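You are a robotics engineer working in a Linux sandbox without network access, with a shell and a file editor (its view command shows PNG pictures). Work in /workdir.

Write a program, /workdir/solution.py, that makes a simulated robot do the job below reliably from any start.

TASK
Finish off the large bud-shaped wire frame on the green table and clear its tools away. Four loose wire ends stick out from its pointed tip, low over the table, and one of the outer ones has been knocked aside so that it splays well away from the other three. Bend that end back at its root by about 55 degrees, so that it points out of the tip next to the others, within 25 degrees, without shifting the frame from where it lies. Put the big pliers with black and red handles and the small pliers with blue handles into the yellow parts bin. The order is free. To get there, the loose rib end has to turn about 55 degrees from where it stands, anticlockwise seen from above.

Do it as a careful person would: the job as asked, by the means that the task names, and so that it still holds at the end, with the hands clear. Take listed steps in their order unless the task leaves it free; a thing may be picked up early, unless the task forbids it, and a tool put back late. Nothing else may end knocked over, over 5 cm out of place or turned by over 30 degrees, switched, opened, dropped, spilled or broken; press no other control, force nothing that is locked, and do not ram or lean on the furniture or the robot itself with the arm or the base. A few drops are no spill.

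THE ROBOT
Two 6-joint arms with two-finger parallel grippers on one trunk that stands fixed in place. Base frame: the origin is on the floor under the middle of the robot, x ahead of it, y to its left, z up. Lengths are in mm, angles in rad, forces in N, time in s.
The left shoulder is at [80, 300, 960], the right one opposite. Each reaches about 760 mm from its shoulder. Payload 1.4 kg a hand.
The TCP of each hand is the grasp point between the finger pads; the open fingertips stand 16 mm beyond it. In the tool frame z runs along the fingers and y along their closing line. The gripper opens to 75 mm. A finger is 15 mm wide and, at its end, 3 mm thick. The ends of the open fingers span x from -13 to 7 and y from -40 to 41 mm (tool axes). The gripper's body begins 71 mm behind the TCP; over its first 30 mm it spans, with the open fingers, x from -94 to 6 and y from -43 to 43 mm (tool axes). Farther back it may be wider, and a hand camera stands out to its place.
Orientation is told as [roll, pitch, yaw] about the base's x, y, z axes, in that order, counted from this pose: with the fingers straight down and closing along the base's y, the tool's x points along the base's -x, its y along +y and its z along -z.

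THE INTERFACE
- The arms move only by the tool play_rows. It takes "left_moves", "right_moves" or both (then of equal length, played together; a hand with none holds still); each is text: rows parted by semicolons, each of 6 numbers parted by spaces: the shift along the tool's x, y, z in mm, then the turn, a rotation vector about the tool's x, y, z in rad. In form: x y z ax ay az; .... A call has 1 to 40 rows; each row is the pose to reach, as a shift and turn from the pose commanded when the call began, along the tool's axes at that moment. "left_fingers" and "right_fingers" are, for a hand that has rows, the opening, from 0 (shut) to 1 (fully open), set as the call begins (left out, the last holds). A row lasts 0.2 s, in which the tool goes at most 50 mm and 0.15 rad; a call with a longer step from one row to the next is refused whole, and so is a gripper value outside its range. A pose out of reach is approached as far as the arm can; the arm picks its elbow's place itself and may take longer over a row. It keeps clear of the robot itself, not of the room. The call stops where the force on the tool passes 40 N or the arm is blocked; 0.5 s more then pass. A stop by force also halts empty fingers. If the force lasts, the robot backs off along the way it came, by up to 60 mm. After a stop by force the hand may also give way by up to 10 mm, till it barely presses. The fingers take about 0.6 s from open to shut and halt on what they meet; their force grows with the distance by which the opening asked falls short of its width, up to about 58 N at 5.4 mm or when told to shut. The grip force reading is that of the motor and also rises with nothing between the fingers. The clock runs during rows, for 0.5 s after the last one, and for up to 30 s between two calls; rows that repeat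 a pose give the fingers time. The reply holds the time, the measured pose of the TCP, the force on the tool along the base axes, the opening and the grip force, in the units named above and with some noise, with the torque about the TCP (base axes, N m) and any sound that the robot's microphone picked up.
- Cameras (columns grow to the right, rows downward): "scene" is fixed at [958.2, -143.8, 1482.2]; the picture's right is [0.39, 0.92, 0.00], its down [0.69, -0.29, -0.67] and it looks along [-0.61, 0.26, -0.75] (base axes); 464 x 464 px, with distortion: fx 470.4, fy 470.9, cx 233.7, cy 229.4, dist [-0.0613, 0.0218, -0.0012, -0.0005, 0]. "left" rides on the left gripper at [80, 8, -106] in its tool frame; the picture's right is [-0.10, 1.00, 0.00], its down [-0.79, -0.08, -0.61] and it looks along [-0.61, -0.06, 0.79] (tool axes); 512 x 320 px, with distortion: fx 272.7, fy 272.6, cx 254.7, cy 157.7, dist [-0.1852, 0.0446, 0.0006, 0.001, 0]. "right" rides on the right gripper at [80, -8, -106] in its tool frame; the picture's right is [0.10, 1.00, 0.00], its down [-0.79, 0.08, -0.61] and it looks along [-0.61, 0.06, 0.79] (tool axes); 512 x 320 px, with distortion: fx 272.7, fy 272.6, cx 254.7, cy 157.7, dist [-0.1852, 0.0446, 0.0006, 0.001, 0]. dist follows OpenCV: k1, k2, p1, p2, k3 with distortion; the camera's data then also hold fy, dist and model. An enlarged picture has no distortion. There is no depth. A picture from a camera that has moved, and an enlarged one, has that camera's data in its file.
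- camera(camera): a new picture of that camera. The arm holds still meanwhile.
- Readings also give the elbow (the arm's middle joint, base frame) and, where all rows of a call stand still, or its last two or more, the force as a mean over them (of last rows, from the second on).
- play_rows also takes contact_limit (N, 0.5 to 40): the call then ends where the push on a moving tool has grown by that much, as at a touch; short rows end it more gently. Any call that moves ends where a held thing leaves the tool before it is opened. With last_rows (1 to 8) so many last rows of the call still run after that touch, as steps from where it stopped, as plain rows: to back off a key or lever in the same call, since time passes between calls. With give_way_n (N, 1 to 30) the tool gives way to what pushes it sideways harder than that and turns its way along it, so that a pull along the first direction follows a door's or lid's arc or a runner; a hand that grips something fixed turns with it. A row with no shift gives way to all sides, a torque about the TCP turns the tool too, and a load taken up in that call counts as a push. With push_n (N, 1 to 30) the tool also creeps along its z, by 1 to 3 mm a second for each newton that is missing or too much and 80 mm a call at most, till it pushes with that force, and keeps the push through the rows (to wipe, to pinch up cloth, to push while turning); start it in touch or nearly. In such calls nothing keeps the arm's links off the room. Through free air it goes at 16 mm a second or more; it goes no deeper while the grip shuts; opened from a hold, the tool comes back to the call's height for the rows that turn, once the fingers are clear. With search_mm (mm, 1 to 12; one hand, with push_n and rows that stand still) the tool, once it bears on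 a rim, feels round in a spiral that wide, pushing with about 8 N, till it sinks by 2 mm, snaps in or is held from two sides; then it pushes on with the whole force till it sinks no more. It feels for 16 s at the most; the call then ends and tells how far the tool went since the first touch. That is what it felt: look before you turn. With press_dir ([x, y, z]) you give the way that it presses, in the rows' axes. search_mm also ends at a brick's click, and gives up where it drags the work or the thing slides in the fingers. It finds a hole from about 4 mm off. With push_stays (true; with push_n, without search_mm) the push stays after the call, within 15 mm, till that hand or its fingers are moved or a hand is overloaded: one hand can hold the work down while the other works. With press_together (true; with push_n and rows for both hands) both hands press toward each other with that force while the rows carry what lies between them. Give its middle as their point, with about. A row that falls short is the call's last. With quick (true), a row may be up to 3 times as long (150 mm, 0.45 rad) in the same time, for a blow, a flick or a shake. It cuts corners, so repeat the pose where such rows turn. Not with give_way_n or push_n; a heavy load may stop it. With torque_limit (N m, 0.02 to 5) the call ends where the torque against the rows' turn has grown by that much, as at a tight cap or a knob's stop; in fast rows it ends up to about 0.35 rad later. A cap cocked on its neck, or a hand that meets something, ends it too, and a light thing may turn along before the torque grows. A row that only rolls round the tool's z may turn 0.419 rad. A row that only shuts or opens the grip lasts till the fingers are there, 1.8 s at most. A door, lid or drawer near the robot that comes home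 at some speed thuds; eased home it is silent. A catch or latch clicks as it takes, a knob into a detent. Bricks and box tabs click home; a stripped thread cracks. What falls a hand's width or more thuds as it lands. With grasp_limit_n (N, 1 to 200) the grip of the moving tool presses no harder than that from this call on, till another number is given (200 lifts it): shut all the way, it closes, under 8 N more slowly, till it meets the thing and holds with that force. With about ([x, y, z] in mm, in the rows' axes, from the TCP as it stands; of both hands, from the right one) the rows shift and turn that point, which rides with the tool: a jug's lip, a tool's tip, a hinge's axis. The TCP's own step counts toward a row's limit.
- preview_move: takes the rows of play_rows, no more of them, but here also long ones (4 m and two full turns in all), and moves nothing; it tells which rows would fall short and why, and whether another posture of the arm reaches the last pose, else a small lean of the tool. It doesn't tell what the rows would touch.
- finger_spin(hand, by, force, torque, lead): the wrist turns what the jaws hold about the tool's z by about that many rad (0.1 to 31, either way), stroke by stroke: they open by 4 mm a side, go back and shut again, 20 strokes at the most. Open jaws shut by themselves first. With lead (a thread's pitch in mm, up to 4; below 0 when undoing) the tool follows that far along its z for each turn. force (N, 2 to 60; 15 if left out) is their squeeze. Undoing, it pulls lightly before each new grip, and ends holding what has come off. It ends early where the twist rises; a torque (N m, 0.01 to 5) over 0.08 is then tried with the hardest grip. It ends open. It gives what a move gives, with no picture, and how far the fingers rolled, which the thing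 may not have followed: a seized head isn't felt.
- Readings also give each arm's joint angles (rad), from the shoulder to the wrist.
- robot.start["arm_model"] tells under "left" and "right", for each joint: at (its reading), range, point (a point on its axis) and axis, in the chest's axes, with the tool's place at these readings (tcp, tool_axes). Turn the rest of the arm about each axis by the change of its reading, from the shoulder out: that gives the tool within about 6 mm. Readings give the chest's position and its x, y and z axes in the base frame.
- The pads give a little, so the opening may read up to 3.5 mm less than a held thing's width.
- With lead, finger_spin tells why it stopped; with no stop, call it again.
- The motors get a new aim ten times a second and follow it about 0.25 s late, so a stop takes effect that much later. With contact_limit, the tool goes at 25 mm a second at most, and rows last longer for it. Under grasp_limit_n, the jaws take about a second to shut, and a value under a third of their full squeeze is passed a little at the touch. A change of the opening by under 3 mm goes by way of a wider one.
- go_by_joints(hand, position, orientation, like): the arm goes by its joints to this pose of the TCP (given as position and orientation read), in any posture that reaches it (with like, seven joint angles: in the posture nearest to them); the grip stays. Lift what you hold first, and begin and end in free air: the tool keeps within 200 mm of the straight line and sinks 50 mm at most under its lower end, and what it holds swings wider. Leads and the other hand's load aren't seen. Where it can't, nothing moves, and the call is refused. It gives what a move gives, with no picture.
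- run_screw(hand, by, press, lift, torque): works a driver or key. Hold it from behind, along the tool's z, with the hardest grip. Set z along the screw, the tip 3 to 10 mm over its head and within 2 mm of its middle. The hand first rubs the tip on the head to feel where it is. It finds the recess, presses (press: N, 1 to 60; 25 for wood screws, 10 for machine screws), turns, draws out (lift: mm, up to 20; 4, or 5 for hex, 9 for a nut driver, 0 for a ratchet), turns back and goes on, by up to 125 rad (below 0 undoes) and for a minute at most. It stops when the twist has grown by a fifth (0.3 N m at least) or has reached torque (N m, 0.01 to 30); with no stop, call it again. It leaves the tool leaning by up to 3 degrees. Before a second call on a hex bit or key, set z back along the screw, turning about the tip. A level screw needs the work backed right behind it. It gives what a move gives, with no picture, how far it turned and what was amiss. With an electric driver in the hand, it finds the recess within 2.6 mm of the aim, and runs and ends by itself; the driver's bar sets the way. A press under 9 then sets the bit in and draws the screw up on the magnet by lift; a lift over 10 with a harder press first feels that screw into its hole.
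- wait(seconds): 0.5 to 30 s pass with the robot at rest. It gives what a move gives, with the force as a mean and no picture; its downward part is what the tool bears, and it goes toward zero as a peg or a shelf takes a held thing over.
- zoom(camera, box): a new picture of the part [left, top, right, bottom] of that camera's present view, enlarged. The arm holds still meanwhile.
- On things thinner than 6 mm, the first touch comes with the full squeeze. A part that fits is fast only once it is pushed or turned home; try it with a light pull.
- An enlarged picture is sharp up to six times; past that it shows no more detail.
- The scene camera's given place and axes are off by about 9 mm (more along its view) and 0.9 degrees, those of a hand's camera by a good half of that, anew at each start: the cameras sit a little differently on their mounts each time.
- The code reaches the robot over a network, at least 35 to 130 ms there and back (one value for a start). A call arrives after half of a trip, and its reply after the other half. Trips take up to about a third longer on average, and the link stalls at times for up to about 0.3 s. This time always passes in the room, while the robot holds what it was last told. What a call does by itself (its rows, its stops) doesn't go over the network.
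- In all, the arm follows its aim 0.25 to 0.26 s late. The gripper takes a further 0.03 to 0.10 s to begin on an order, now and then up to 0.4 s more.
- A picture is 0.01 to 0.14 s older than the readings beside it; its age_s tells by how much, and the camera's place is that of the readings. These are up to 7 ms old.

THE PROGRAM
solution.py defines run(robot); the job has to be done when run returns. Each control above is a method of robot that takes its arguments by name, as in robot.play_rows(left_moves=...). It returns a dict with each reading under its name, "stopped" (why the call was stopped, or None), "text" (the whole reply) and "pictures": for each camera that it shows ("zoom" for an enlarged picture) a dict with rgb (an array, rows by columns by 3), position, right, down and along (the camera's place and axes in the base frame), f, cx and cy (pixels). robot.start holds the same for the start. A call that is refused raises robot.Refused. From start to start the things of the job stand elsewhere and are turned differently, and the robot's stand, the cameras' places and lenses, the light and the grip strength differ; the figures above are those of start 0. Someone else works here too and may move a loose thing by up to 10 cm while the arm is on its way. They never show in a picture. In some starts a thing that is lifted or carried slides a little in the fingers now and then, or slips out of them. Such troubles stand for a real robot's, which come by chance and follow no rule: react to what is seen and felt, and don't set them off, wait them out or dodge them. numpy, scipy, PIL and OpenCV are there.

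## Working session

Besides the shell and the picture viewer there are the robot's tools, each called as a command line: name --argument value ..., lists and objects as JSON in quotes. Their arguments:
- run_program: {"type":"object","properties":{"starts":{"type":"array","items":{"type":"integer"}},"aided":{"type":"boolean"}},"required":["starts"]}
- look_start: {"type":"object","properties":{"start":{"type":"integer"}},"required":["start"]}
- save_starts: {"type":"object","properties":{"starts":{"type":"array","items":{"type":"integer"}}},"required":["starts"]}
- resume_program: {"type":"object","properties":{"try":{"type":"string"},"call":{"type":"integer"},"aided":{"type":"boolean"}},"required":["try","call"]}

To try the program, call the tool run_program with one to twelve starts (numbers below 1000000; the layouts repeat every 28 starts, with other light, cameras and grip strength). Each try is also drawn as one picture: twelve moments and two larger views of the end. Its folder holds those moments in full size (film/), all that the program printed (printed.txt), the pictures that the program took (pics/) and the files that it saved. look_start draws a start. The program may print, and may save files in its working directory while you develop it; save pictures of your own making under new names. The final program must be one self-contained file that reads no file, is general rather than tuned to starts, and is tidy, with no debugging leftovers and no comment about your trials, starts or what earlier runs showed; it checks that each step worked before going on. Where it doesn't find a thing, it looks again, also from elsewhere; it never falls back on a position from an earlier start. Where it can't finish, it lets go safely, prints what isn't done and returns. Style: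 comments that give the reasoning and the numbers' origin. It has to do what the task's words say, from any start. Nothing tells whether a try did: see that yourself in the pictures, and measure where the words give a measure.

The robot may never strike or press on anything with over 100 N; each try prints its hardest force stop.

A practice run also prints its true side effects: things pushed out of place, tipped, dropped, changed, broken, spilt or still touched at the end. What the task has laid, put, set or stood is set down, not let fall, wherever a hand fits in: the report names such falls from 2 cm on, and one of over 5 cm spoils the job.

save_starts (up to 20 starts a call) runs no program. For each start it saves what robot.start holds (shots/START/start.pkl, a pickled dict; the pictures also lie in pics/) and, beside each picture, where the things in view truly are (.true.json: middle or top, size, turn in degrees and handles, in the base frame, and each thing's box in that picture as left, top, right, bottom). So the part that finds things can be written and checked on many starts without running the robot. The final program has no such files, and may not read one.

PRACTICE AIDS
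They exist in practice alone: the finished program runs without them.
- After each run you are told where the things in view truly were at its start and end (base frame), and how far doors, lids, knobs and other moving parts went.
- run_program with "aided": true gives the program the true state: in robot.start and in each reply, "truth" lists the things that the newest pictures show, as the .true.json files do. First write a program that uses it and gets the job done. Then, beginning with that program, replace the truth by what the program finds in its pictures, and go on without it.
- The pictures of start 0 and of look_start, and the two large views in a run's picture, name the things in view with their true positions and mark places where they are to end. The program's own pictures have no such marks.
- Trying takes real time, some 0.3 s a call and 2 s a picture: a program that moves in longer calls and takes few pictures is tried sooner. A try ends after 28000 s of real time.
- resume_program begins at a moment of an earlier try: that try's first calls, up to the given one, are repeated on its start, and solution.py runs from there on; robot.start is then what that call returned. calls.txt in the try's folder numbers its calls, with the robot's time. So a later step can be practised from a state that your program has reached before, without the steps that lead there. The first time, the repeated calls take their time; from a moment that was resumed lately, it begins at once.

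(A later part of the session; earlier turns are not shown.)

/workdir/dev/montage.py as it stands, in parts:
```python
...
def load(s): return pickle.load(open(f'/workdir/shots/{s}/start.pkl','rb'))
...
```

View /workdir/viz/scenes0.png

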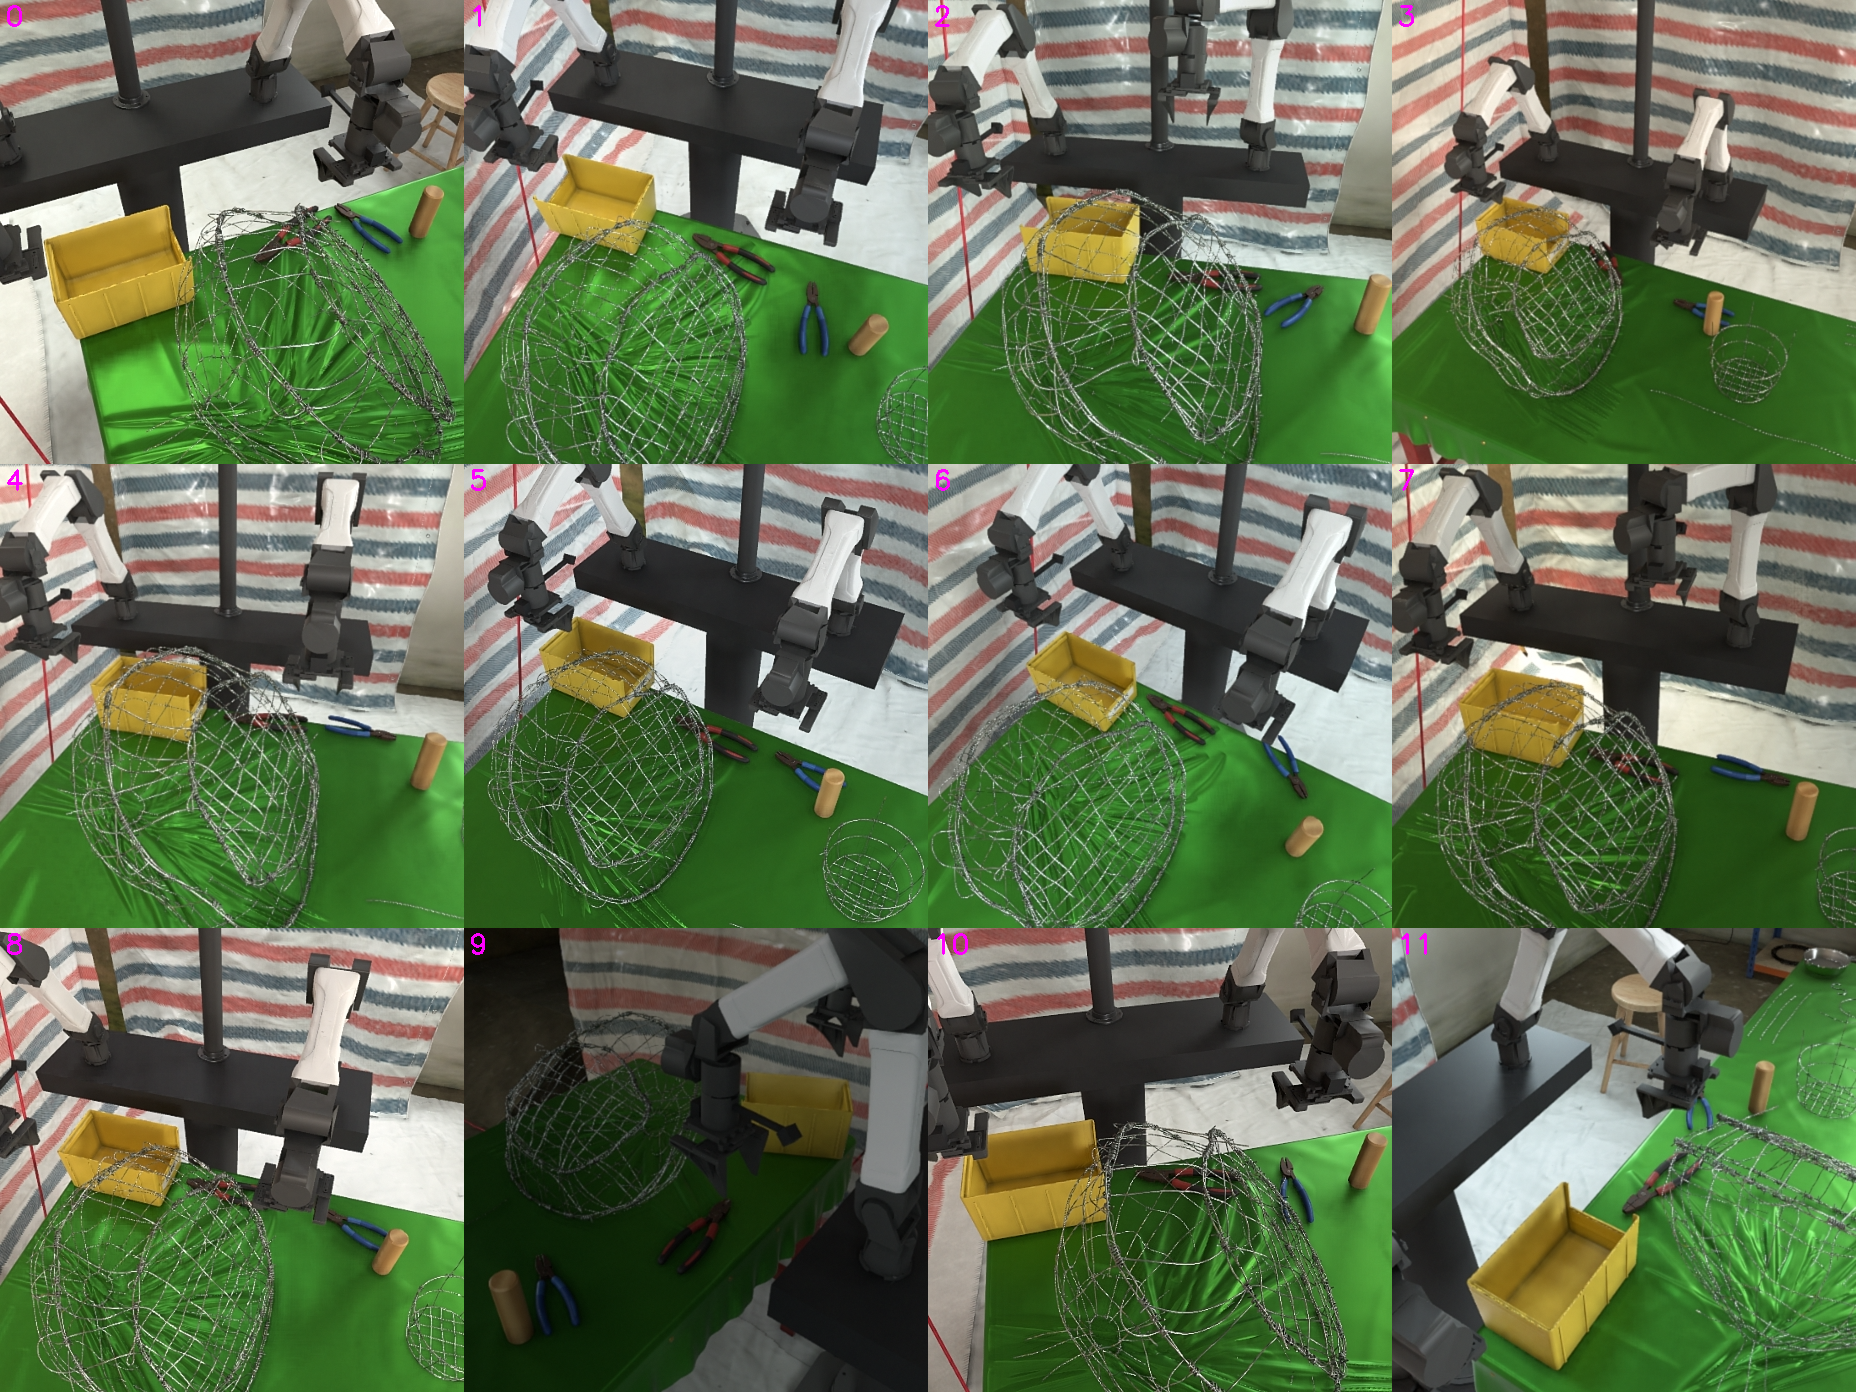

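View /workdir/viz/scenes1.png

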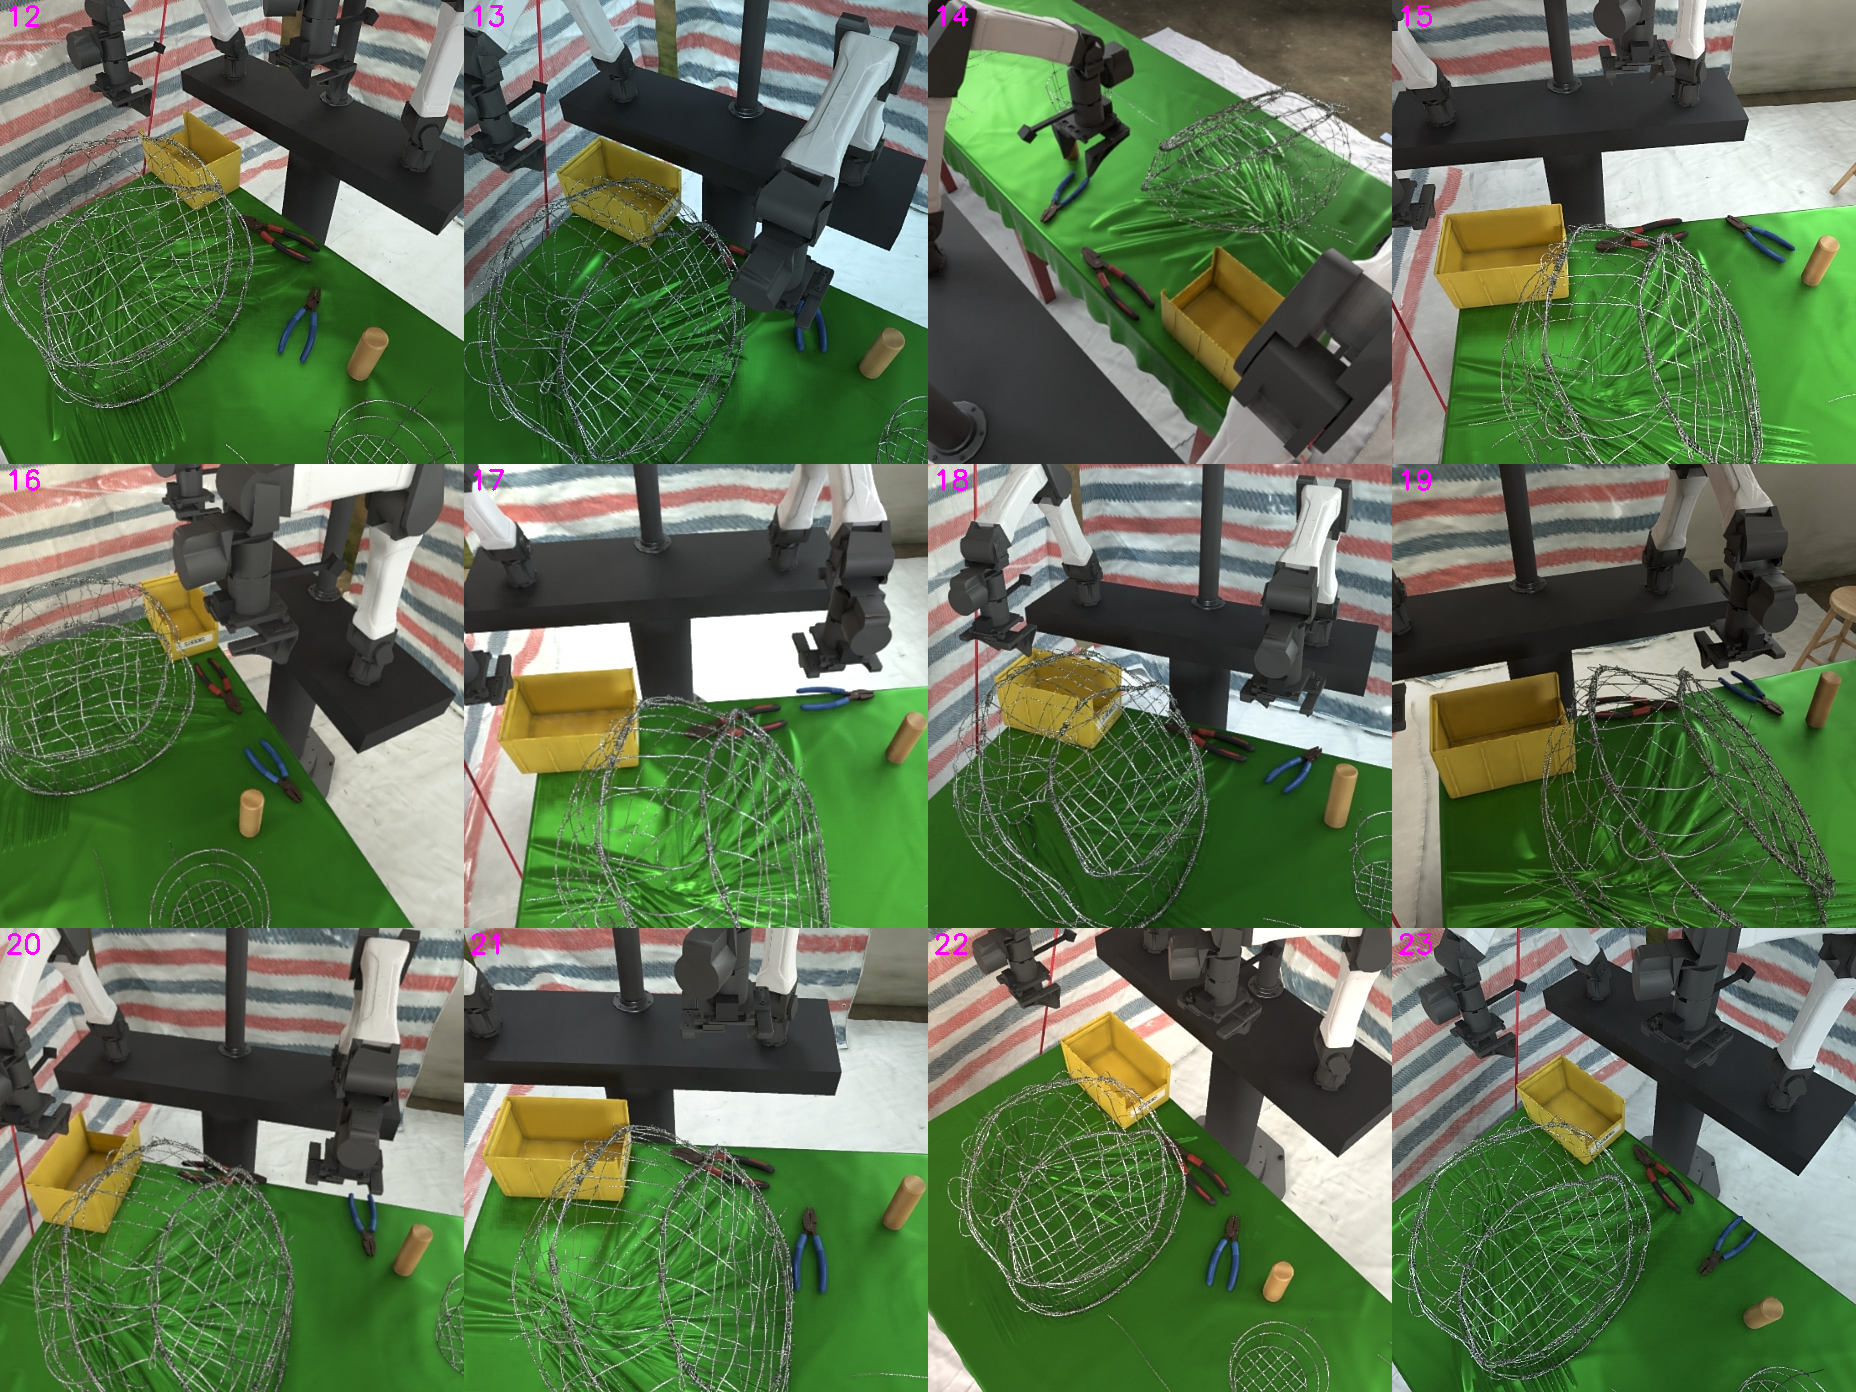

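```bash
cd /workdir; cat > dev/tab2.py <<'E'
import json,pickle,numpy as np
for s in range(28):
    T={}
    for c in ['scene','left','right']:
        for t in json.load(open(f'/workdir/shots/{s}/pics/000_{c}.true.json'))['things']:
            T[(t['name'],tuple(t.get('centre',t.get('top'))))]=t
    d=pickle.load(open(f'/workdir/shots/{s}/start.pkl','rb'))
    L=[t for t in T.values() if t['name']=='thick wooden mandrel']
    F=[t for t in T.values() if t['name']=='large wire frame']
    print('---',s, d['left_position'],d['left_orientation'],d['right_position'], 'frame',F[0]['centre'] if F else None)
    for k,t in sorted(T.items()):
        if t['name']=='loose rib end' :
            print('  ',t['name'],t['centre'],t.get('pivot'),t.get('axis'),t.get('now'),t.get('shut_open'))
        if t['name']=='pliers handle': print('   handle',t['now'],end='')
    print()
E
python3 dev/tab2.py; grep -l '"loose rib end"' shots/*/pics/*.true.json; cat shots/*/pics/*.true.json | grep -o '"name": "[^"]*"' | sort | uniq -c
```

```text
--- 0 [397.8, 302.4, 885.9] [0.007, -0.003, -0.003] [397.6, -300.3, 884.5] frame [681.0, 84.0, 870.0]
   handle 1.0   handle 6.0
--- 1 [400.7, 299.5, 891.6] [0.007, -0.01, -0.01] [398.4, -300.4, 884.2] frame [736.0, 84.0, 870.0]
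   handle 1.0   handle 6.0
--- 2 [236.3, 135.0, 1034.6] [-0.009, 0.0, -0.002] [397.8, -302.8, 884.5] frame None
   handle 1.0
--- 3 [397.2, 302.6, 885.9] [0.005, -0.002, 0.002] [399.0, -302.7, 884.7] frame [688.0, 34.0, 870.0]
   handle 1.0   handle 6.0
--- 4 [397.6, 300.3, 885.7] [0.009, -0.003, -0.01] [397.6, -300.6, 884.7] frame [656.0, 136.0, 870.0]
   handle 6.0   handle 1.0
--- 5 [397.7, 301.1, 885.6] [-0.007, -0.003, -0.002] [397.7, -299.7, 884.5] frame [680.0, 34.0, 870.0]
   handle 6.0   handle 1.0
--- 6 [397.8, 300.8, 885.7] [0.012, -0.005, -0.009] [397.0, -302.5, 884.4] frame [744.0, 84.0, 870.0]
   handle 6.0   handle 1.0
--- 7 [230.2, 148.8, 1034.2] [-0.002, -0.007, 0.0] [397.2, -299.9, 884.5] frame None
   handle 6.0   handle 1.0
--- 8 [397.2, 299.1, 884.8] [0.005, -0.002, -0.009] [397.5, -303.0, 883.2] frame [606.0, 111.0, 870.0]
   handle 1.0   handle 6.0
--- 9 [307.1, 300.1, 884.8] [0.007, -0.007, -0.011] [397.0, -303.1, 884.4] frame [656.0, 246.0, 870.0]
   handle 1.0   handle 6.0
--- 10 [397.4, 303.2, 885.4] [0.007, -0.002, 0.002] [396.8, -302.3, 884.4] frame None
   handle 1.0   handle 6.0
--- 11 [396.5, 302.9, 885.3] [0.007, 0.0, 0.0] [394.3, -300.5, 884.8] frame [706.0, 184.0, 870.0]
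   handle 6.0   handle 1.0
--- 12 [236.1, 139.9, 1033.9] [0.003, -0.009, -0.002] [397.6, -300.4, 884.4] frame None
   handle 1.0
--- 13 [397.8, 300.0, 884.2] [0.007, -0.005, -0.009] [393.9, -299.5, 884.2] frame [578.0, 84.0, 870.0]
   handle 1.0   handle 6.0
--- 14 [397.2, 297.7, 885.1] [-0.005, -0.002, -0.009] [398.8, -302.2, 884.7] frame [687.0, 84.0, 870.0]
   handle 1.0   handle 6.0
--- 15 [233.4, 139.9, 1034.5] [-0.009, 0.002, -0.002] [397.7, -303.0, 884.7] frame None
   handle 1.0   handle 6.0
--- 16 [306.0, 300.0, 1033.4] [0.009, -0.006, -0.011] [234.9, -136.5, 1034.6] frame [606.0, 49.0, 870.0]
   handle 6.0   handle 1.0
--- 17 [394.2, 302.8, 890.7] [0.005, 0.012, 0.002] [397.9, -299.6, 884.6] frame [706.0, 60.0, 870.0]
   handle 6.0   handle 1.0
--- 18 [398.8, 303.4, 886.0] [0.011, -0.007, 0.0] [398.5, -299.7, 884.7] frame [685.0, 34.0, 870.0]
   handle 1.0   handle 6.0
--- 19 [397.4, 298.9, 885.4] [0.003, -0.003, -0.011] [397.2, -302.9, 884.6] frame [656.0, 110.0, 870.0]
   handle 1.0   handle 6.0
--- 20 [397.0, 297.9, 886.1] [-0.007, -0.002, -0.009] [397.2, -300.4, 884.5] frame [656.0, 64.0, 870.0]
   handle 0.9   handle 6.0
--- 21 [269.8, 195.5, 1034.5] [-0.009, -0.002, 0.0] [397.1, -300.3, 884.4] frame [606.0, 131.0, 870.0]
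   handle 1.0   handle 6.0
--- 22 [233.9, 139.8, 1034.5] [-0.009, 0.0, -0.004] [397.5, -300.8, 884.5] frame None
   handle 1.0
--- 23 [227.9, 153.3, 1033.9] [0.004, -0.008, -0.004] [394.2, -300.0, 884.3] frame None
   handle 1.0   handle 6.0
--- 24 [397.8, 303.4, 885.5] [0.011, -0.003, 0.0] [397.5, -299.9, 884.2] frame [742.0, 34.0, 870.0]
   handle 6.0   handle 1.0
--- 25 [396.0, 297.4, 887.6] [-0.007, 0.003, -0.011] [397.8, -299.9, 884.6] frame [606.0, 60.0, 870.0]
   handle 1.0   handle 6.0
--- 26 [397.3, 299.5, 885.2] [0.007, -0.002, -0.012] [397.3, -300.3, 884.4] frame [724.0, 84.0, 870.0]
   handle 6.0   handle 1.0
--- 27 [264.1, 206.4, 1034.4] [0.007, -0.009, 0.002] [393.5, -299.3, 884.5] frame [638.0, 134.0, 870.0]
   handle 6.0   handle 1.0
     96 "name": "combination pliers"
     72 "name": "large wire frame"
      9 "name": "long hooked wire end middle"
      9 "name": "long hooked wire end tip"
     45 "name": "loose rib end middle"
     69 "name": "loose rib end tip"
     96 "name": "parts bin"
    180 "name": "pliers handle"
      9 "name": "raised wire end middle"
     15 "name": "raised wire end tip"
     57 "name": "red lamp cord"
     93 "name": "scrap tray"
      9 "name": "short hooked wire end middle"
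      9 "name": "short hooked wire end tip"
     96 "name": "small blue pliers"
     60 "name": "small started wire frame"
     75 "name": "thick wooden mandrel"
     66 "name": "upright wire end middle"
     87 "name": "upright wire end tip"
     36 "name": "upright wire end"
```

```bash
cd /workdir; cat > dev/lib0.py <<'E'
import numpy as np, cv2, pickle, json
from scipy.spatial.transform import Rotation as Rot
R0=np.diag([-1.,1.,-1.])
def rv(v): return Rot.from_rotvec(v).as_matrix()
def logR(R): return Rot.from_matrix(R).as_rotvec()
def from_rpy(o): return Rot.from_euler('xyz',o).as_matrix()@R0
def toolR(yaw=0,tilt=0,roll=0):
    """heading yaw, lean forward by tilt, roll about own axis (deg)"""
    y,t,r=np.radians([yaw,tilt,roll])
    return rv([0,0,y])@rv([0,-t,0])@rv([0,0,r])@R0
class Bot:
    def __init__(s,robot):
        s.r=robot; s.last=robot.start; s.n=0; s.log=[]
    def pose(s,h): return np.array(s.last[h+'_position'],float),from_rpy(s.last[h+'_orientation'])
    def take(s,rep):
        s.last=rep
        s.log.append({k:v for k,v in rep.items() if k!='text'})
        return rep
    def move(s,h,p,R=None,step=30,rstep=0.1,fingers=None,hold=0,**kw):
        p0,Ra=s.pose(h)
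        if R is None: R=Ra
        d=Ra.T@(np.array(p,float)-p0); w=logR(Ra.T@R)
        n=int(max(1,np.ceil(np.linalg.norm(d)/step),np.ceil(np.linalg.norm(w)/rstep)))
        n=min(n,40-hold)
        rows=[np.r_[d,w]*min(i+1,n)/n for i in range(n+hold)]
        a={h+'_moves':'; '.join(' '.join('%.4f'%x for x in r) for r in rows)}
        if fingers is not None: a[h+'_fingers']=fingers
        rep=s.take(s.r.play_rows(**a,**kw))
        p1,R1=s.pose(h)
        print('move',h,np.round(p),'got',p1,'err',np.round(p1-p,1),np.round(np.degrees(logR(R1@R.T)),1),'F',rep[h+'_ft_force'],rep['stopped'],list(rep.get('pictures',{})))
        return rep
    def cam(s,c): return s.take(s.r.camera(camera=c))
    def zoom(s,c,box): return s.take(s.r.zoom(camera=c,box=[int(b) for b in box]))
    def save(s): pickle.dump(s.log,open('log.pkl','wb'))
E
cat > dev/e1.py <<'E'
def run(robot):
    b=Bot(robot)
    r=b.zoom('scene',[120,370,240,464]); print(r['text']); print({k:v for k,v in r['pictures']['zoom'].items() if k!='rgb'}, r['pictures']['zoom']['rgb'].shape)
    b.move('right',[400,-300,950],toolR(0,0))
    r=b.move('right',[560,-220,950],toolR(20,10)); print(r['text'])
    r=b.cam('right'); print(r['text'])
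    r=b.move('right',[590,-190,900],toolR(20,15))
    b.cam('right')
    r=b.zoom('right',[128,0,384,160]); print({k:v for k,v in r['pictures']['zoom'].items() if k!='rgb'}, r['pictures']['zoom']['rgb'].shape)
    for t in r['truth']: print(t)
    r=b.move('right',[620,-200,860],toolR(25,25))
    r=b.cam('right')
    for t in r['truth']: print(t)
    r=b.zoom('right',[128,0,384,160])
    b.cam('scene')
    b.save()
E
cat dev/lib0.py dev/e1.py > solution.py
```

```text
(no output)
```

run_program --starts '[0]' --aided true

```text
start 0: the program crashed; ended at 0 s after 1 calls; force stops 0; side effects: none; picture: runs/004_start0/film.png
truly, at the start (base frame, mm): combination pliers middle [385.0, 214.0, 728.0], turned -71.0 degrees; scrap tray top [395.0, -140.0, 724.0], turned -180.0 degrees; small blue pliers middle [426.0, 388.0, 727.0], turned -159.0 degrees; pliers handle middle [404.0, 236.0, 728.0], turned to 1.0 degrees (shut 0.0, open 32.0); pliers handle middle [444.0, 368.0, 726.0], turned to 6.0 degrees (shut 0.0, open 32.0); parts bin middle [395.0, -140.0, 782.0], turned -180.0 degrees; thick wooden mandrel middle [485.0, 480.0, 780.0], turned -180.0 degrees; upright wire end tip middle [636.0, 513.0, 879.0], turned to -0.0 degrees (shut 0.0, open 178.0); loose rib end tip middle [682.0, -160.0, 752.0], turned to -0.0 degrees (shut 0.0, open 178.0); large wire frame middle [681.0, 84.0, 870.0], turned -180.0 degrees; loose rib end middle middle [684.0, -123.0, 756.0], turned to -0.0 degrees (shut 0.0, open 178.0); loose rib end tip middle [717.0, -167.0, 777.0], turned to -0.0 degrees (shut 0.0, open 178.0); loose rib end middle middle [709.0, -125.0, 771.0], turned to -0.0 degrees (shut 0.0, open 178.0); small started wire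 frame middle [615.0, 600.0, 770.0], turned 180.0 degrees; loose rib end tip middle [742.0, -142.0, 760.0], turned to -0.0 degrees (shut 0.0, open 178.0); loose rib end middle middle [729.0, -110.0, 761.0], turned to 0.0 degrees (shut 0.0, open 178.0)
truly, at the end (base frame, mm): loose rib end middle [667.0, -72.0, 760.0], turned to 55.0 degrees (shut 0.0, open 178.0); combination pliers middle [385.0, 214.0, 728.0], turned -71.0 degrees; scrap tray top [395.0, -140.0, 724.0], turned -180.0 degrees; small blue pliers middle [426.0, 388.0, 727.0], turned -159.0 degrees; pliers handle middle [404.0, 236.0, 728.0], turned to 1.0 degrees (shut 0.0, open 32.0); pliers handle middle [444.0, 368.0, 726.0], turned to 6.0 degrees (shut 0.0, open 32.0); parts bin middle [395.0, -140.0, 782.0], turned -180.0 degrees; thick wooden mandrel middle [485.0, 480.0, 780.0], turned -180.0 degrees; upright wire end tip middle [636.0, 513.0, 879.0], turned to -0.0 degrees (shut 0.0, open 178.0); loose rib end tip middle [622.0, -89.0, 782.0], turned to -0.0 degrees (shut 0.0, open 178.0); loose rib end tip middle [682.0, -160.0, 752.0], turned to -0.0 degrees (shut 0.0, open 178.0); loose rib end middle middle [647.0, -80.0, 770.0], turned to -0.0 degrees (shut 0.0, open 178.0); large wire frame middle [681.0, 84.0, 870.0], turned -180.0 degrees; loose rib end middle middle [684.0, -123.0, 756.0], turned to -0.0 degrees (shut 0.0, open 178.0); loose rib end tip middle [717.0, -167.0, 777.0], turned to -0.0 degrees (shut 0.0, open 178.0); loose rib end middle middle [709.0, -125.0, 771.0], turned to -0.0 degrees (shut 0.0, open 178.0)
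truly, parts that move: pliers handle turns from 0 (shut) to 32 (open) degrees: 1 at the start, 1 to 1 on the way, 1 at the end; pliers handle turns from 0 (shut) to 32 (open) degrees: 6 at the start, 6 to 6 on the way, 6 at the end; upright wire end tip turns from 0 (shut) to 178 (open) degrees: -0 at the start, -0 to -0 on the way, -0 at the end; loose rib end tip turns from 0 (shut) to 178 (open) degrees: -0 at the start, -0 to -0 on the way, -0 at the end; loose rib end middle turns from 0 (shut) to 178 (open) degrees: -0 at the start, -0 to -0 on the way, -0 at the end; loose rib end tip turns from 0 (shut) to 178 (open) degrees: -0 at the start, -0 to -0 on the way, -0 at the end; loose rib end middle turns from 0 (shut) to 178 (open) degrees: -0 at the start, -0 to -0 on the way, -0 at the end; loose rib end tip turns from 0 (shut) to 178 (open) degrees: -0 at the start, -0 to -0 on the way, -0 at the end
3.80 times; it has an f, cx and cy of its own
{'position': array([ 958.2, -143.8, 1482.2]), 'right': array([0.3864, 0.9223, 0.    ]), 'down': array([ 0.6885, -0.2884, -0.6654]), 'along': array([-0.6137,  0.2571, -0.7465]), 'f': 1786.0, 'cx': 439.4, 'cy': -463.5, 'age_s': 0.101} (464, 464, 3)
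Traceback (most recent call last):
  File "solution.py", line 38, in run
    b.move('right',[400,-300,950],toolR(0,0))
    ~~~~~~^^^^^^^^^^^^^^^^^^^^^^^^^^^^^^^^^^^
  File "solution.py", line 20, in move
    p0,Ra=s.pose(h)
          ~~~~~~^^^
  File "solution.py", line 14, in pose
    def pose(s,h): return np.array(s.last[h+'_position'],float),from_rpy(s.last[h+'_orientation'])
                                   ~~~~~~^^^^^^^^^^^^^^^
KeyError: 'right_position'
```

```bash
cd /workdir; sed -i 's/        s.last=rep$/        s.last={**s.last,**rep}/' dev/lib0.py; cat dev/lib0.py dev/e1.py > solution.py
```

```text
(no output)
```

run_program --starts '[0]' --aided true

```text
start 0: the program ran to its end; ended at 6 s after 11 calls; force stops 0; side effects: none; picture: runs/005_start0/film.png
truly, at the start (base frame, mm): combination pliers middle [385.0, 214.0, 728.0], turned -71.0 degrees; scrap tray top [395.0, -140.0, 724.0], turned -180.0 degrees; small blue pliers middle [426.0, 388.0, 727.0], turned -159.0 degrees; pliers handle middle [404.0, 236.0, 728.0], turned to 1.0 degrees (shut 0.0, open 32.0); pliers handle middle [444.0, 368.0, 726.0], turned to 6.0 degrees (shut 0.0, open 32.0); parts bin middle [395.0, -140.0, 782.0], turned -180.0 degrees; thick wooden mandrel middle [485.0, 480.0, 780.0], turned -180.0 degrees; upright wire end tip middle [636.0, 513.0, 879.0], turned to -0.0 degrees (shut 0.0, open 178.0); loose rib end tip middle [682.0, -160.0, 752.0], turned to -0.0 degrees (shut 0.0, open 178.0); large wire frame middle [681.0, 84.0, 870.0], turned -180.0 degrees; loose rib end middle middle [684.0, -123.0, 756.0], turned to -0.0 degrees (shut 0.0, open 178.0); loose rib end tip middle [717.0, -167.0, 777.0], turned to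 -0.0 degrees (shut 0.0, open 178.0); loose rib end middle middle [709.0, -125.0, 771.0], turned to -0.0 degrees (shut 0.0, open 178.0); small started wire frame middle [615.0, 600.0, 770.0], turned 180.0 degrees; loose rib end tip middle [742.0, -142.0, 760.0], turned to -0.0 degrees (shut 0.0, open 178.0); loose rib end middle middle [729.0, -110.0, 761.0], turned to 0.0 degrees (shut 0.0, open 178.0)
truly, at the end (base frame, mm): loose rib end middle [667.0, -72.0, 760.0], turned to 55.0 degrees (shut 0.0, open 178.0); combination pliers middle [385.0, 214.0, 728.0], turned -71.0 degrees; small blue pliers middle [426.0, 388.0, 727.0], turned -159.0 degrees; loose rib end tip middle [682.0, -160.0, 752.0], turned to -0.0 degrees (shut 0.0, open 178.0); loose rib end tip middle [717.0, -167.0, 777.0], turned to -0.0 degrees (shut 0.0, open 178.0); loose rib end tip middle [622.0, -89.0, 782.0], turned to -0.0 degrees (shut 0.0, open 178.0); loose rib end middle middle [684.0, -123.0, 756.0], turned to -0.0 degrees (shut 0.0, open 178.0); loose rib end middle middle [709.0, -125.0, 771.0], turned to -0.0 degrees (shut 0.0, open 178.0); loose rib end middle middle [647.0, -80.0, 770.0], turned to -0.0 degrees (shut 0.0, open 178.0); loose rib end middle [687.0, -93.0, 759.0], turned to -0.0 degrees (shut 0.0, open 178.0); loose rib end middle [701.0, -91.0, 766.0], turned to -0.0 degrees (shut 0.0, open 178.0); loose rib end tip middle [742.0, -142.0, 760.0], turned to -0.0 degrees (shut 0.0, open 178.0); pliers handle middle [404.0, 236.0, 728.0], turned to 1.0 degrees (shut 0.0, open 32.0); loose rib end middle middle [729.0, -110.0, 761.0], turned to 0.0 degrees (shut 0.0, open 178.0); pliers handle middle [444.0, 368.0, 726.0], turned to 6.0 degrees (shut 0.0,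 open 32.0); loose rib end middle [719.0, -86.0, 761.0], turned to -0.0 degrees (shut 0.0, open 178.0)
truly, parts that move: pliers handle turns from 0 (shut) to 32 (open) degrees: 1 at the start, 1 to 1 on the way, 1 at the end; pliers handle turns from 0 (shut) to 32 (open) degrees: 6 at the start, 6 to 6 on the way, 6 at the end; upright wire end tip turns from 0 (shut) to 178 (open) degrees: -0 at the start, -0 to -0 on the way, -0 at the end; loose rib end tip turns from 0 (shut) to 178 (open) degrees: -0 at the start, -0 to -0 on the way, -0 at the end; loose rib end middle turns from 0 (shut) to 178 (open) degrees: -0 at the start, -0 to -0 on the way, -0 at the end; loose rib end tip turns from 0 (shut) to 178 (open) degrees: -0 at the start, -0 to -0 on the way, -0 at the end; loose rib end middle turns from 0 (shut) to 178 (open) degrees: -0 at the start, -0 to -0 on the way, -0 at the end; loose rib end tip turns from 0 (shut) to 178 (open) degrees: -0 at the start, -0 to -0 on the way, -0 at the end
ib end tip', 'centre': [682.0, -160.0, 752.0], 'moves': 'turns', 'axis': [-0.85, 0.09, -0.52], 'pivot': [682.0, -141.0, 754.0], 'now': -0.0, 'shut_open': [0.0, 178.0]}
{'name': 'loose rib end tip', 'centre': [717.0, -167.0, 777.0], 'moves': 'turns', 'axis': [-0.98, -0.19, -0.07], 'pivot': [714.0, -146.0, 774.0], 'now': -0.0, 'shut_open': [0.0, 178.0]}
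{'name': 'loose rib end tip', 'centre': [622.0, -89.0, 782.0], 'moves': 'turns', 'axis': [-0.45, 0.11, -0.89], 'pivot': [635.0, -86.0, 776.0], 'now': -0.0, 'shut_open': [0.0, 178.0]}
{'name': 'loose rib end middle', 'centre': [684.0, -123.0, 756.0], 'moves': 'turns', 'axis': [-0.52, -0.03, 0.85], 'pivot': [687.0, -104.0, 758.0], 'now': -0.0, 'shut_open': [0.0, 178.0]}
{'name': 'loose rib end middle', 'centre': [709.0, -125.0, 771.0], 'moves': 'turns', 'axis': [-0.09, 0.11, 0.99], 'pivot': [703.0, -103.0, 768.0], 'now': -0.0, 'shut_open': [0.0, 178.0]}
{'name': 'loose rib end middle', 'centre': [647.0, -80.0, 770.0], 'moves': 'turns', 'axis': [-0.3, 0.92, 0.27], 'pivot': [660.0, -74.0, 763.0], 'now': -0.0, 'shut_open': [0.0, 178.0]}
{'name': 'loose rib end', 'centre': [687.0, -93.0, 759.0], 'moves': 'turns', 'axis': [-0.85, 0.09, -0.52], 'pivot': [688.0, -82.0, 759.0], 'now': -0.0, 'shut_open': [0.0, 178.0]}
{'name': 'loose rib end', 'centre': [701.0, -91.0, 766.0], 'moves': 'turns', 'axis': [-0.98, -0.19, -0.07], 'pivot': [700.0, -79.0, 764.0], 'now': -0.0, 'shut_open': [0.0, 178.0]}
{'name': 'loose rib end tip', 'centre': [742.0, -142.0, 760.0], 'moves': 'turns', 'axis': [-0.78, -0.37, 0.51], 'pivot': [735.0, -127.0, 761.0], 'now': -0.0, 'shut_open': [0.0, 178.0]}
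{'name': 'pliers handle', 'centre': [404.0, 236.0, 728.0], 'moves': 'turns', 'axis': [0.0, 0.0, -1.0], 'pivot': [410.0, 169.0, 728.0], 'now': 1.0, 'shut_open': [0.0, 32.0]}
{'name': 'loose rib end middle', 'centre': [729.0, -110.0, 761.0], 'moves': 'turns', 'axis': [0.49, 0.14, 0.86], 'pivot': [723.0, -94.0, 762.0], 'now': 0.0, 'shut_open': [0.0, 178.0]}
{'name': 'pliers handle', 'centre': [444.0, 368.0, 726.0], 'moves': 'turns', 'axis': [0.0, 0.0, -1.0], 'pivot': [391.0, 366.0, 727.0], 'now': 6.0, 'shut_open': [0.0, 32.0]}
{'name': 'thick wooden mandrel', 'centre': [485.0, 480.0, 780.0], 'size': [40.0, 40.0, 120.0], 'yaw': -180.0, 'tilt': 0, 'foot_top_z': [720.0, 840.0]}
{'name': 'parts bin', 'centre': [395.0, -140.0, 782.0], 'size': [150.0, 235.0, 125.0], 'yaw': -180.0, 'tilt': 0, 'foot_top_z': [720.0, 845.0], 'handles': [[395.0, -26.0, 785.0]]}
```

```bash
cd /workdir/runs/005_start0; ls . pics film; cat calls.txt | cut -c1-200; grep -v "^{'name" printed.txt | cut -c1-400; grep "'loose rib end'" printed.txt
```

```text
.:
calls.txt
film
film.png
log.pkl
pics
printed.txt
solution.py

film:
00_0s.png
01_0s.png
02_6s.png
03_6s.png
04_6s.png
05_6s.png
06_6s.png
07_6s.png
08_6s.png
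09_6s.png
10_6s.png
11_6s.png

pics:
000_left.json
000_left.png
000_right.json
000_right.png
000_scene.json
000_scene.png
001_zoom.json
001_zoom.png
004_right.json
004_right.png
006_right.json
006_right.png
007_zoom.json
007_zoom.png
010_right.json
010_right.png
011_zoom.json
011_zoom.png
012_scene.json
012_scene.png
1 0.1 s zoom
2 1.3 s play_rows
3 3.0 s play_rows
4 3.1 s camera
5 4.1 s play_rows
6 4.2 s camera
7 4.3 s zoom
8 5.8 s play_rows
9 5.9 s camera
10 6.0 s zoom
11 6.1 s camera
3.80 times; it has an f, cx and cy of its own
{'position': array([ 958.2, -143.8, 1482.2]), 'right': array([0.3864, 0.9223, 0.    ]), 'down': array([ 0.6885, -0.2884, -0.6654]), 'along': array([-0.6137,  0.2571, -0.7465]), 'f': 1786.0, 'cx': 439.4, 'cy': -463.5, 'age_s': 0.044} (464, 464, 3)
move right [ 400 -300  950] got [ 398.8 -300.7  944.5] err [-1.2 -0.7 -5.5] [0.3 1.  0.1] F [-1.6, -0.7, -2.8] None []
move right [ 560 -220  950] got [ 520.  -241.4  958.9] err [-40.  -21.4   8.9] [-0.6  1.1 -5.4] F [-7.9, -1.1, -2.5] None []
time_s: 3.0
left_position: [397.8, 302.6, 885.9]
left_orientation: [0.007, -0.003, -0.003]
left_ft_force: [-0.5, 0.0, -0.3]
left_ft_torque: [0.0, 0.0, -0.02]
left_grip_width: 75.2
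left_grasp_force: 0.1
left_joint angles: [-0.003, 0.464, 0.0, 1.627, 1.045, 1.578, -0.005]
left_elbow: [197.8, 299.9, 1195.9]
right_position: [520.0, -241.4, 958.9]
right_orientation: [-0.005, -0.153, 0.255]
right_ft_force: [-7.9, -1.1, -2.5]
right_ft_torque: [0.0, -0.01, -0.02]
right_grip_width: 75.0
right_grasp_force: 0.1
right_joint angles: [0.133, 0.946, 0.0, 0.506, 1.536, 1.559, -0.119]
right_elbow: [290.5, -268.6, 1114.7]
right hand out of reach, approached as far as the arm can: row 6 (row 6: joint 4 at its end (1 is at the shoulder); short by 19.0 mm and 0.035 rad)
right joints allow a turn about the tool's z of: [2.269, -1.92]
chest position: [0.1, 0.0, 960.1]
chest axes: [[1.0, 0.0, 0.0], [0.0, 1.0, 0.0], [0.0, 0.0, 1.0]]
taken
move right [ 590 -190  900] got [ 542.7 -224.4  938. ] err [-47.3 -34.4  38. ] [-1.4  3.6 -3.7] F [-1.4, -0.3, 0.1] None []
{'position': array([ 451.1, -259.9, 1026.4]), 'right': array([-0.3717,  0.9281, -0.0227]), 'down': array([0.6042, 0.2603, 0.7531]), 'along': array([ 0.7049,  0.2662, -0.6575]), 'f': 486.1, 'cx': 253.8, 'cy': 315.7, 'age_s': 0.026} (320, 512, 3)
move right [ 620 -200  860] got [ 619.5 -198.   856.9] err [-0.5  2.  -3.1] [0.1 0.1 0. ] F [-5.1, -1.5, -0.9] None []
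{'name': 'loose rib end', 'centre': [687.0, -93.0, 759.0], 'moves': 'turns', 'axis': [-0.85, 0.09, -0.52], 'pivot': [688.0, -82.0, 759.0], 'now': -0.0, 'shut_open': [0.0, 178.0]}
{'name': 'loose rib end', 'centre': [701.0, -91.0, 766.0], 'moves': 'turns', 'axis': [-0.98, -0.19, -0.07], 'pivot': [700.0, -79.0, 764.0], 'now': -0.0, 'shut_open': [0.0, 178.0]}
{'name': 'loose rib end', 'centre': [687.0, -93.0, 759.0], 'moves': 'turns', 'axis': [-0.85, 0.09, -0.52], 'pivot': [688.0, -82.0, 759.0], 'now': -0.0, 'shut_open': [0.0, 178.0]}
{'name': 'loose rib end', 'centre': [701.0, -91.0, 766.0], 'moves': 'turns', 'axis': [-0.98, -0.19, -0.07], 'pivot': [700.0, -79.0, 764.0], 'now': -0.0, 'shut_open': [0.0, 178.0]}
```

View /workdir/runs/005_start0/film.png

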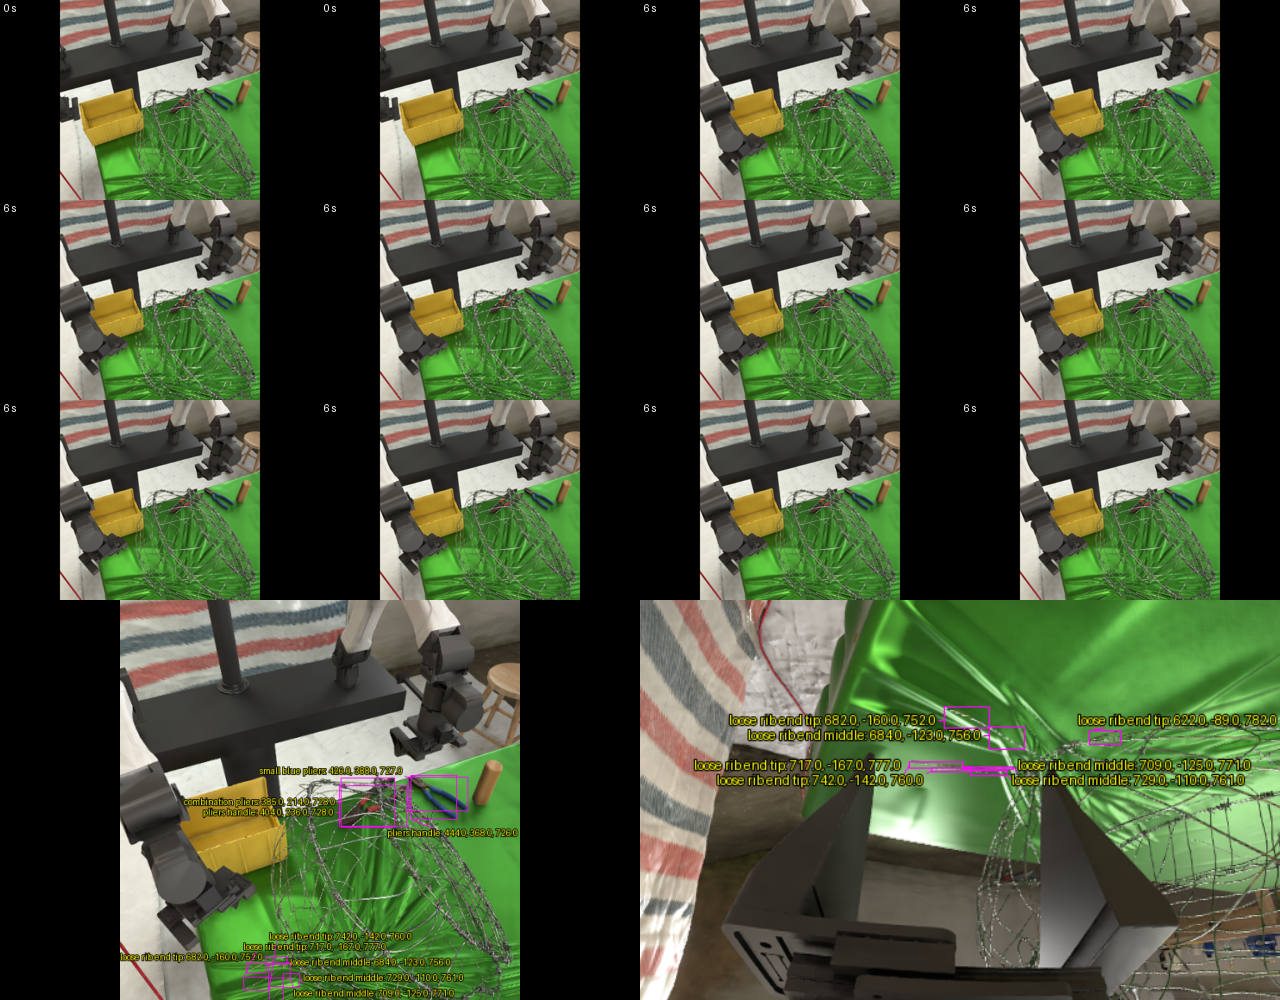

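```bash
cd /workdir/runs/005_start0/pics; python3 -c "
import cv2,numpy as np
a=[cv2.imread(f) for f in ['006_right.png','007_zoom.png','010_right.png','011_zoom.png']]
M=np.vstack([np.hstack(a[:2]),np.hstack(a[2:])])
M=cv2.resize(M,None,fx=1.5,fy=1.5,interpolation=cv2.INTER_CUBIC)
cv2.imwrite('/workdir/viz/a.png',M)
cv2.imwrite('/workdir/viz/b.png',cv2.resize(cv2.imread('001_zoom.png'),None,fx=2,fy=2,interpolation=cv2.INTER_CUBIC))
"
```

```text
(no output)
```

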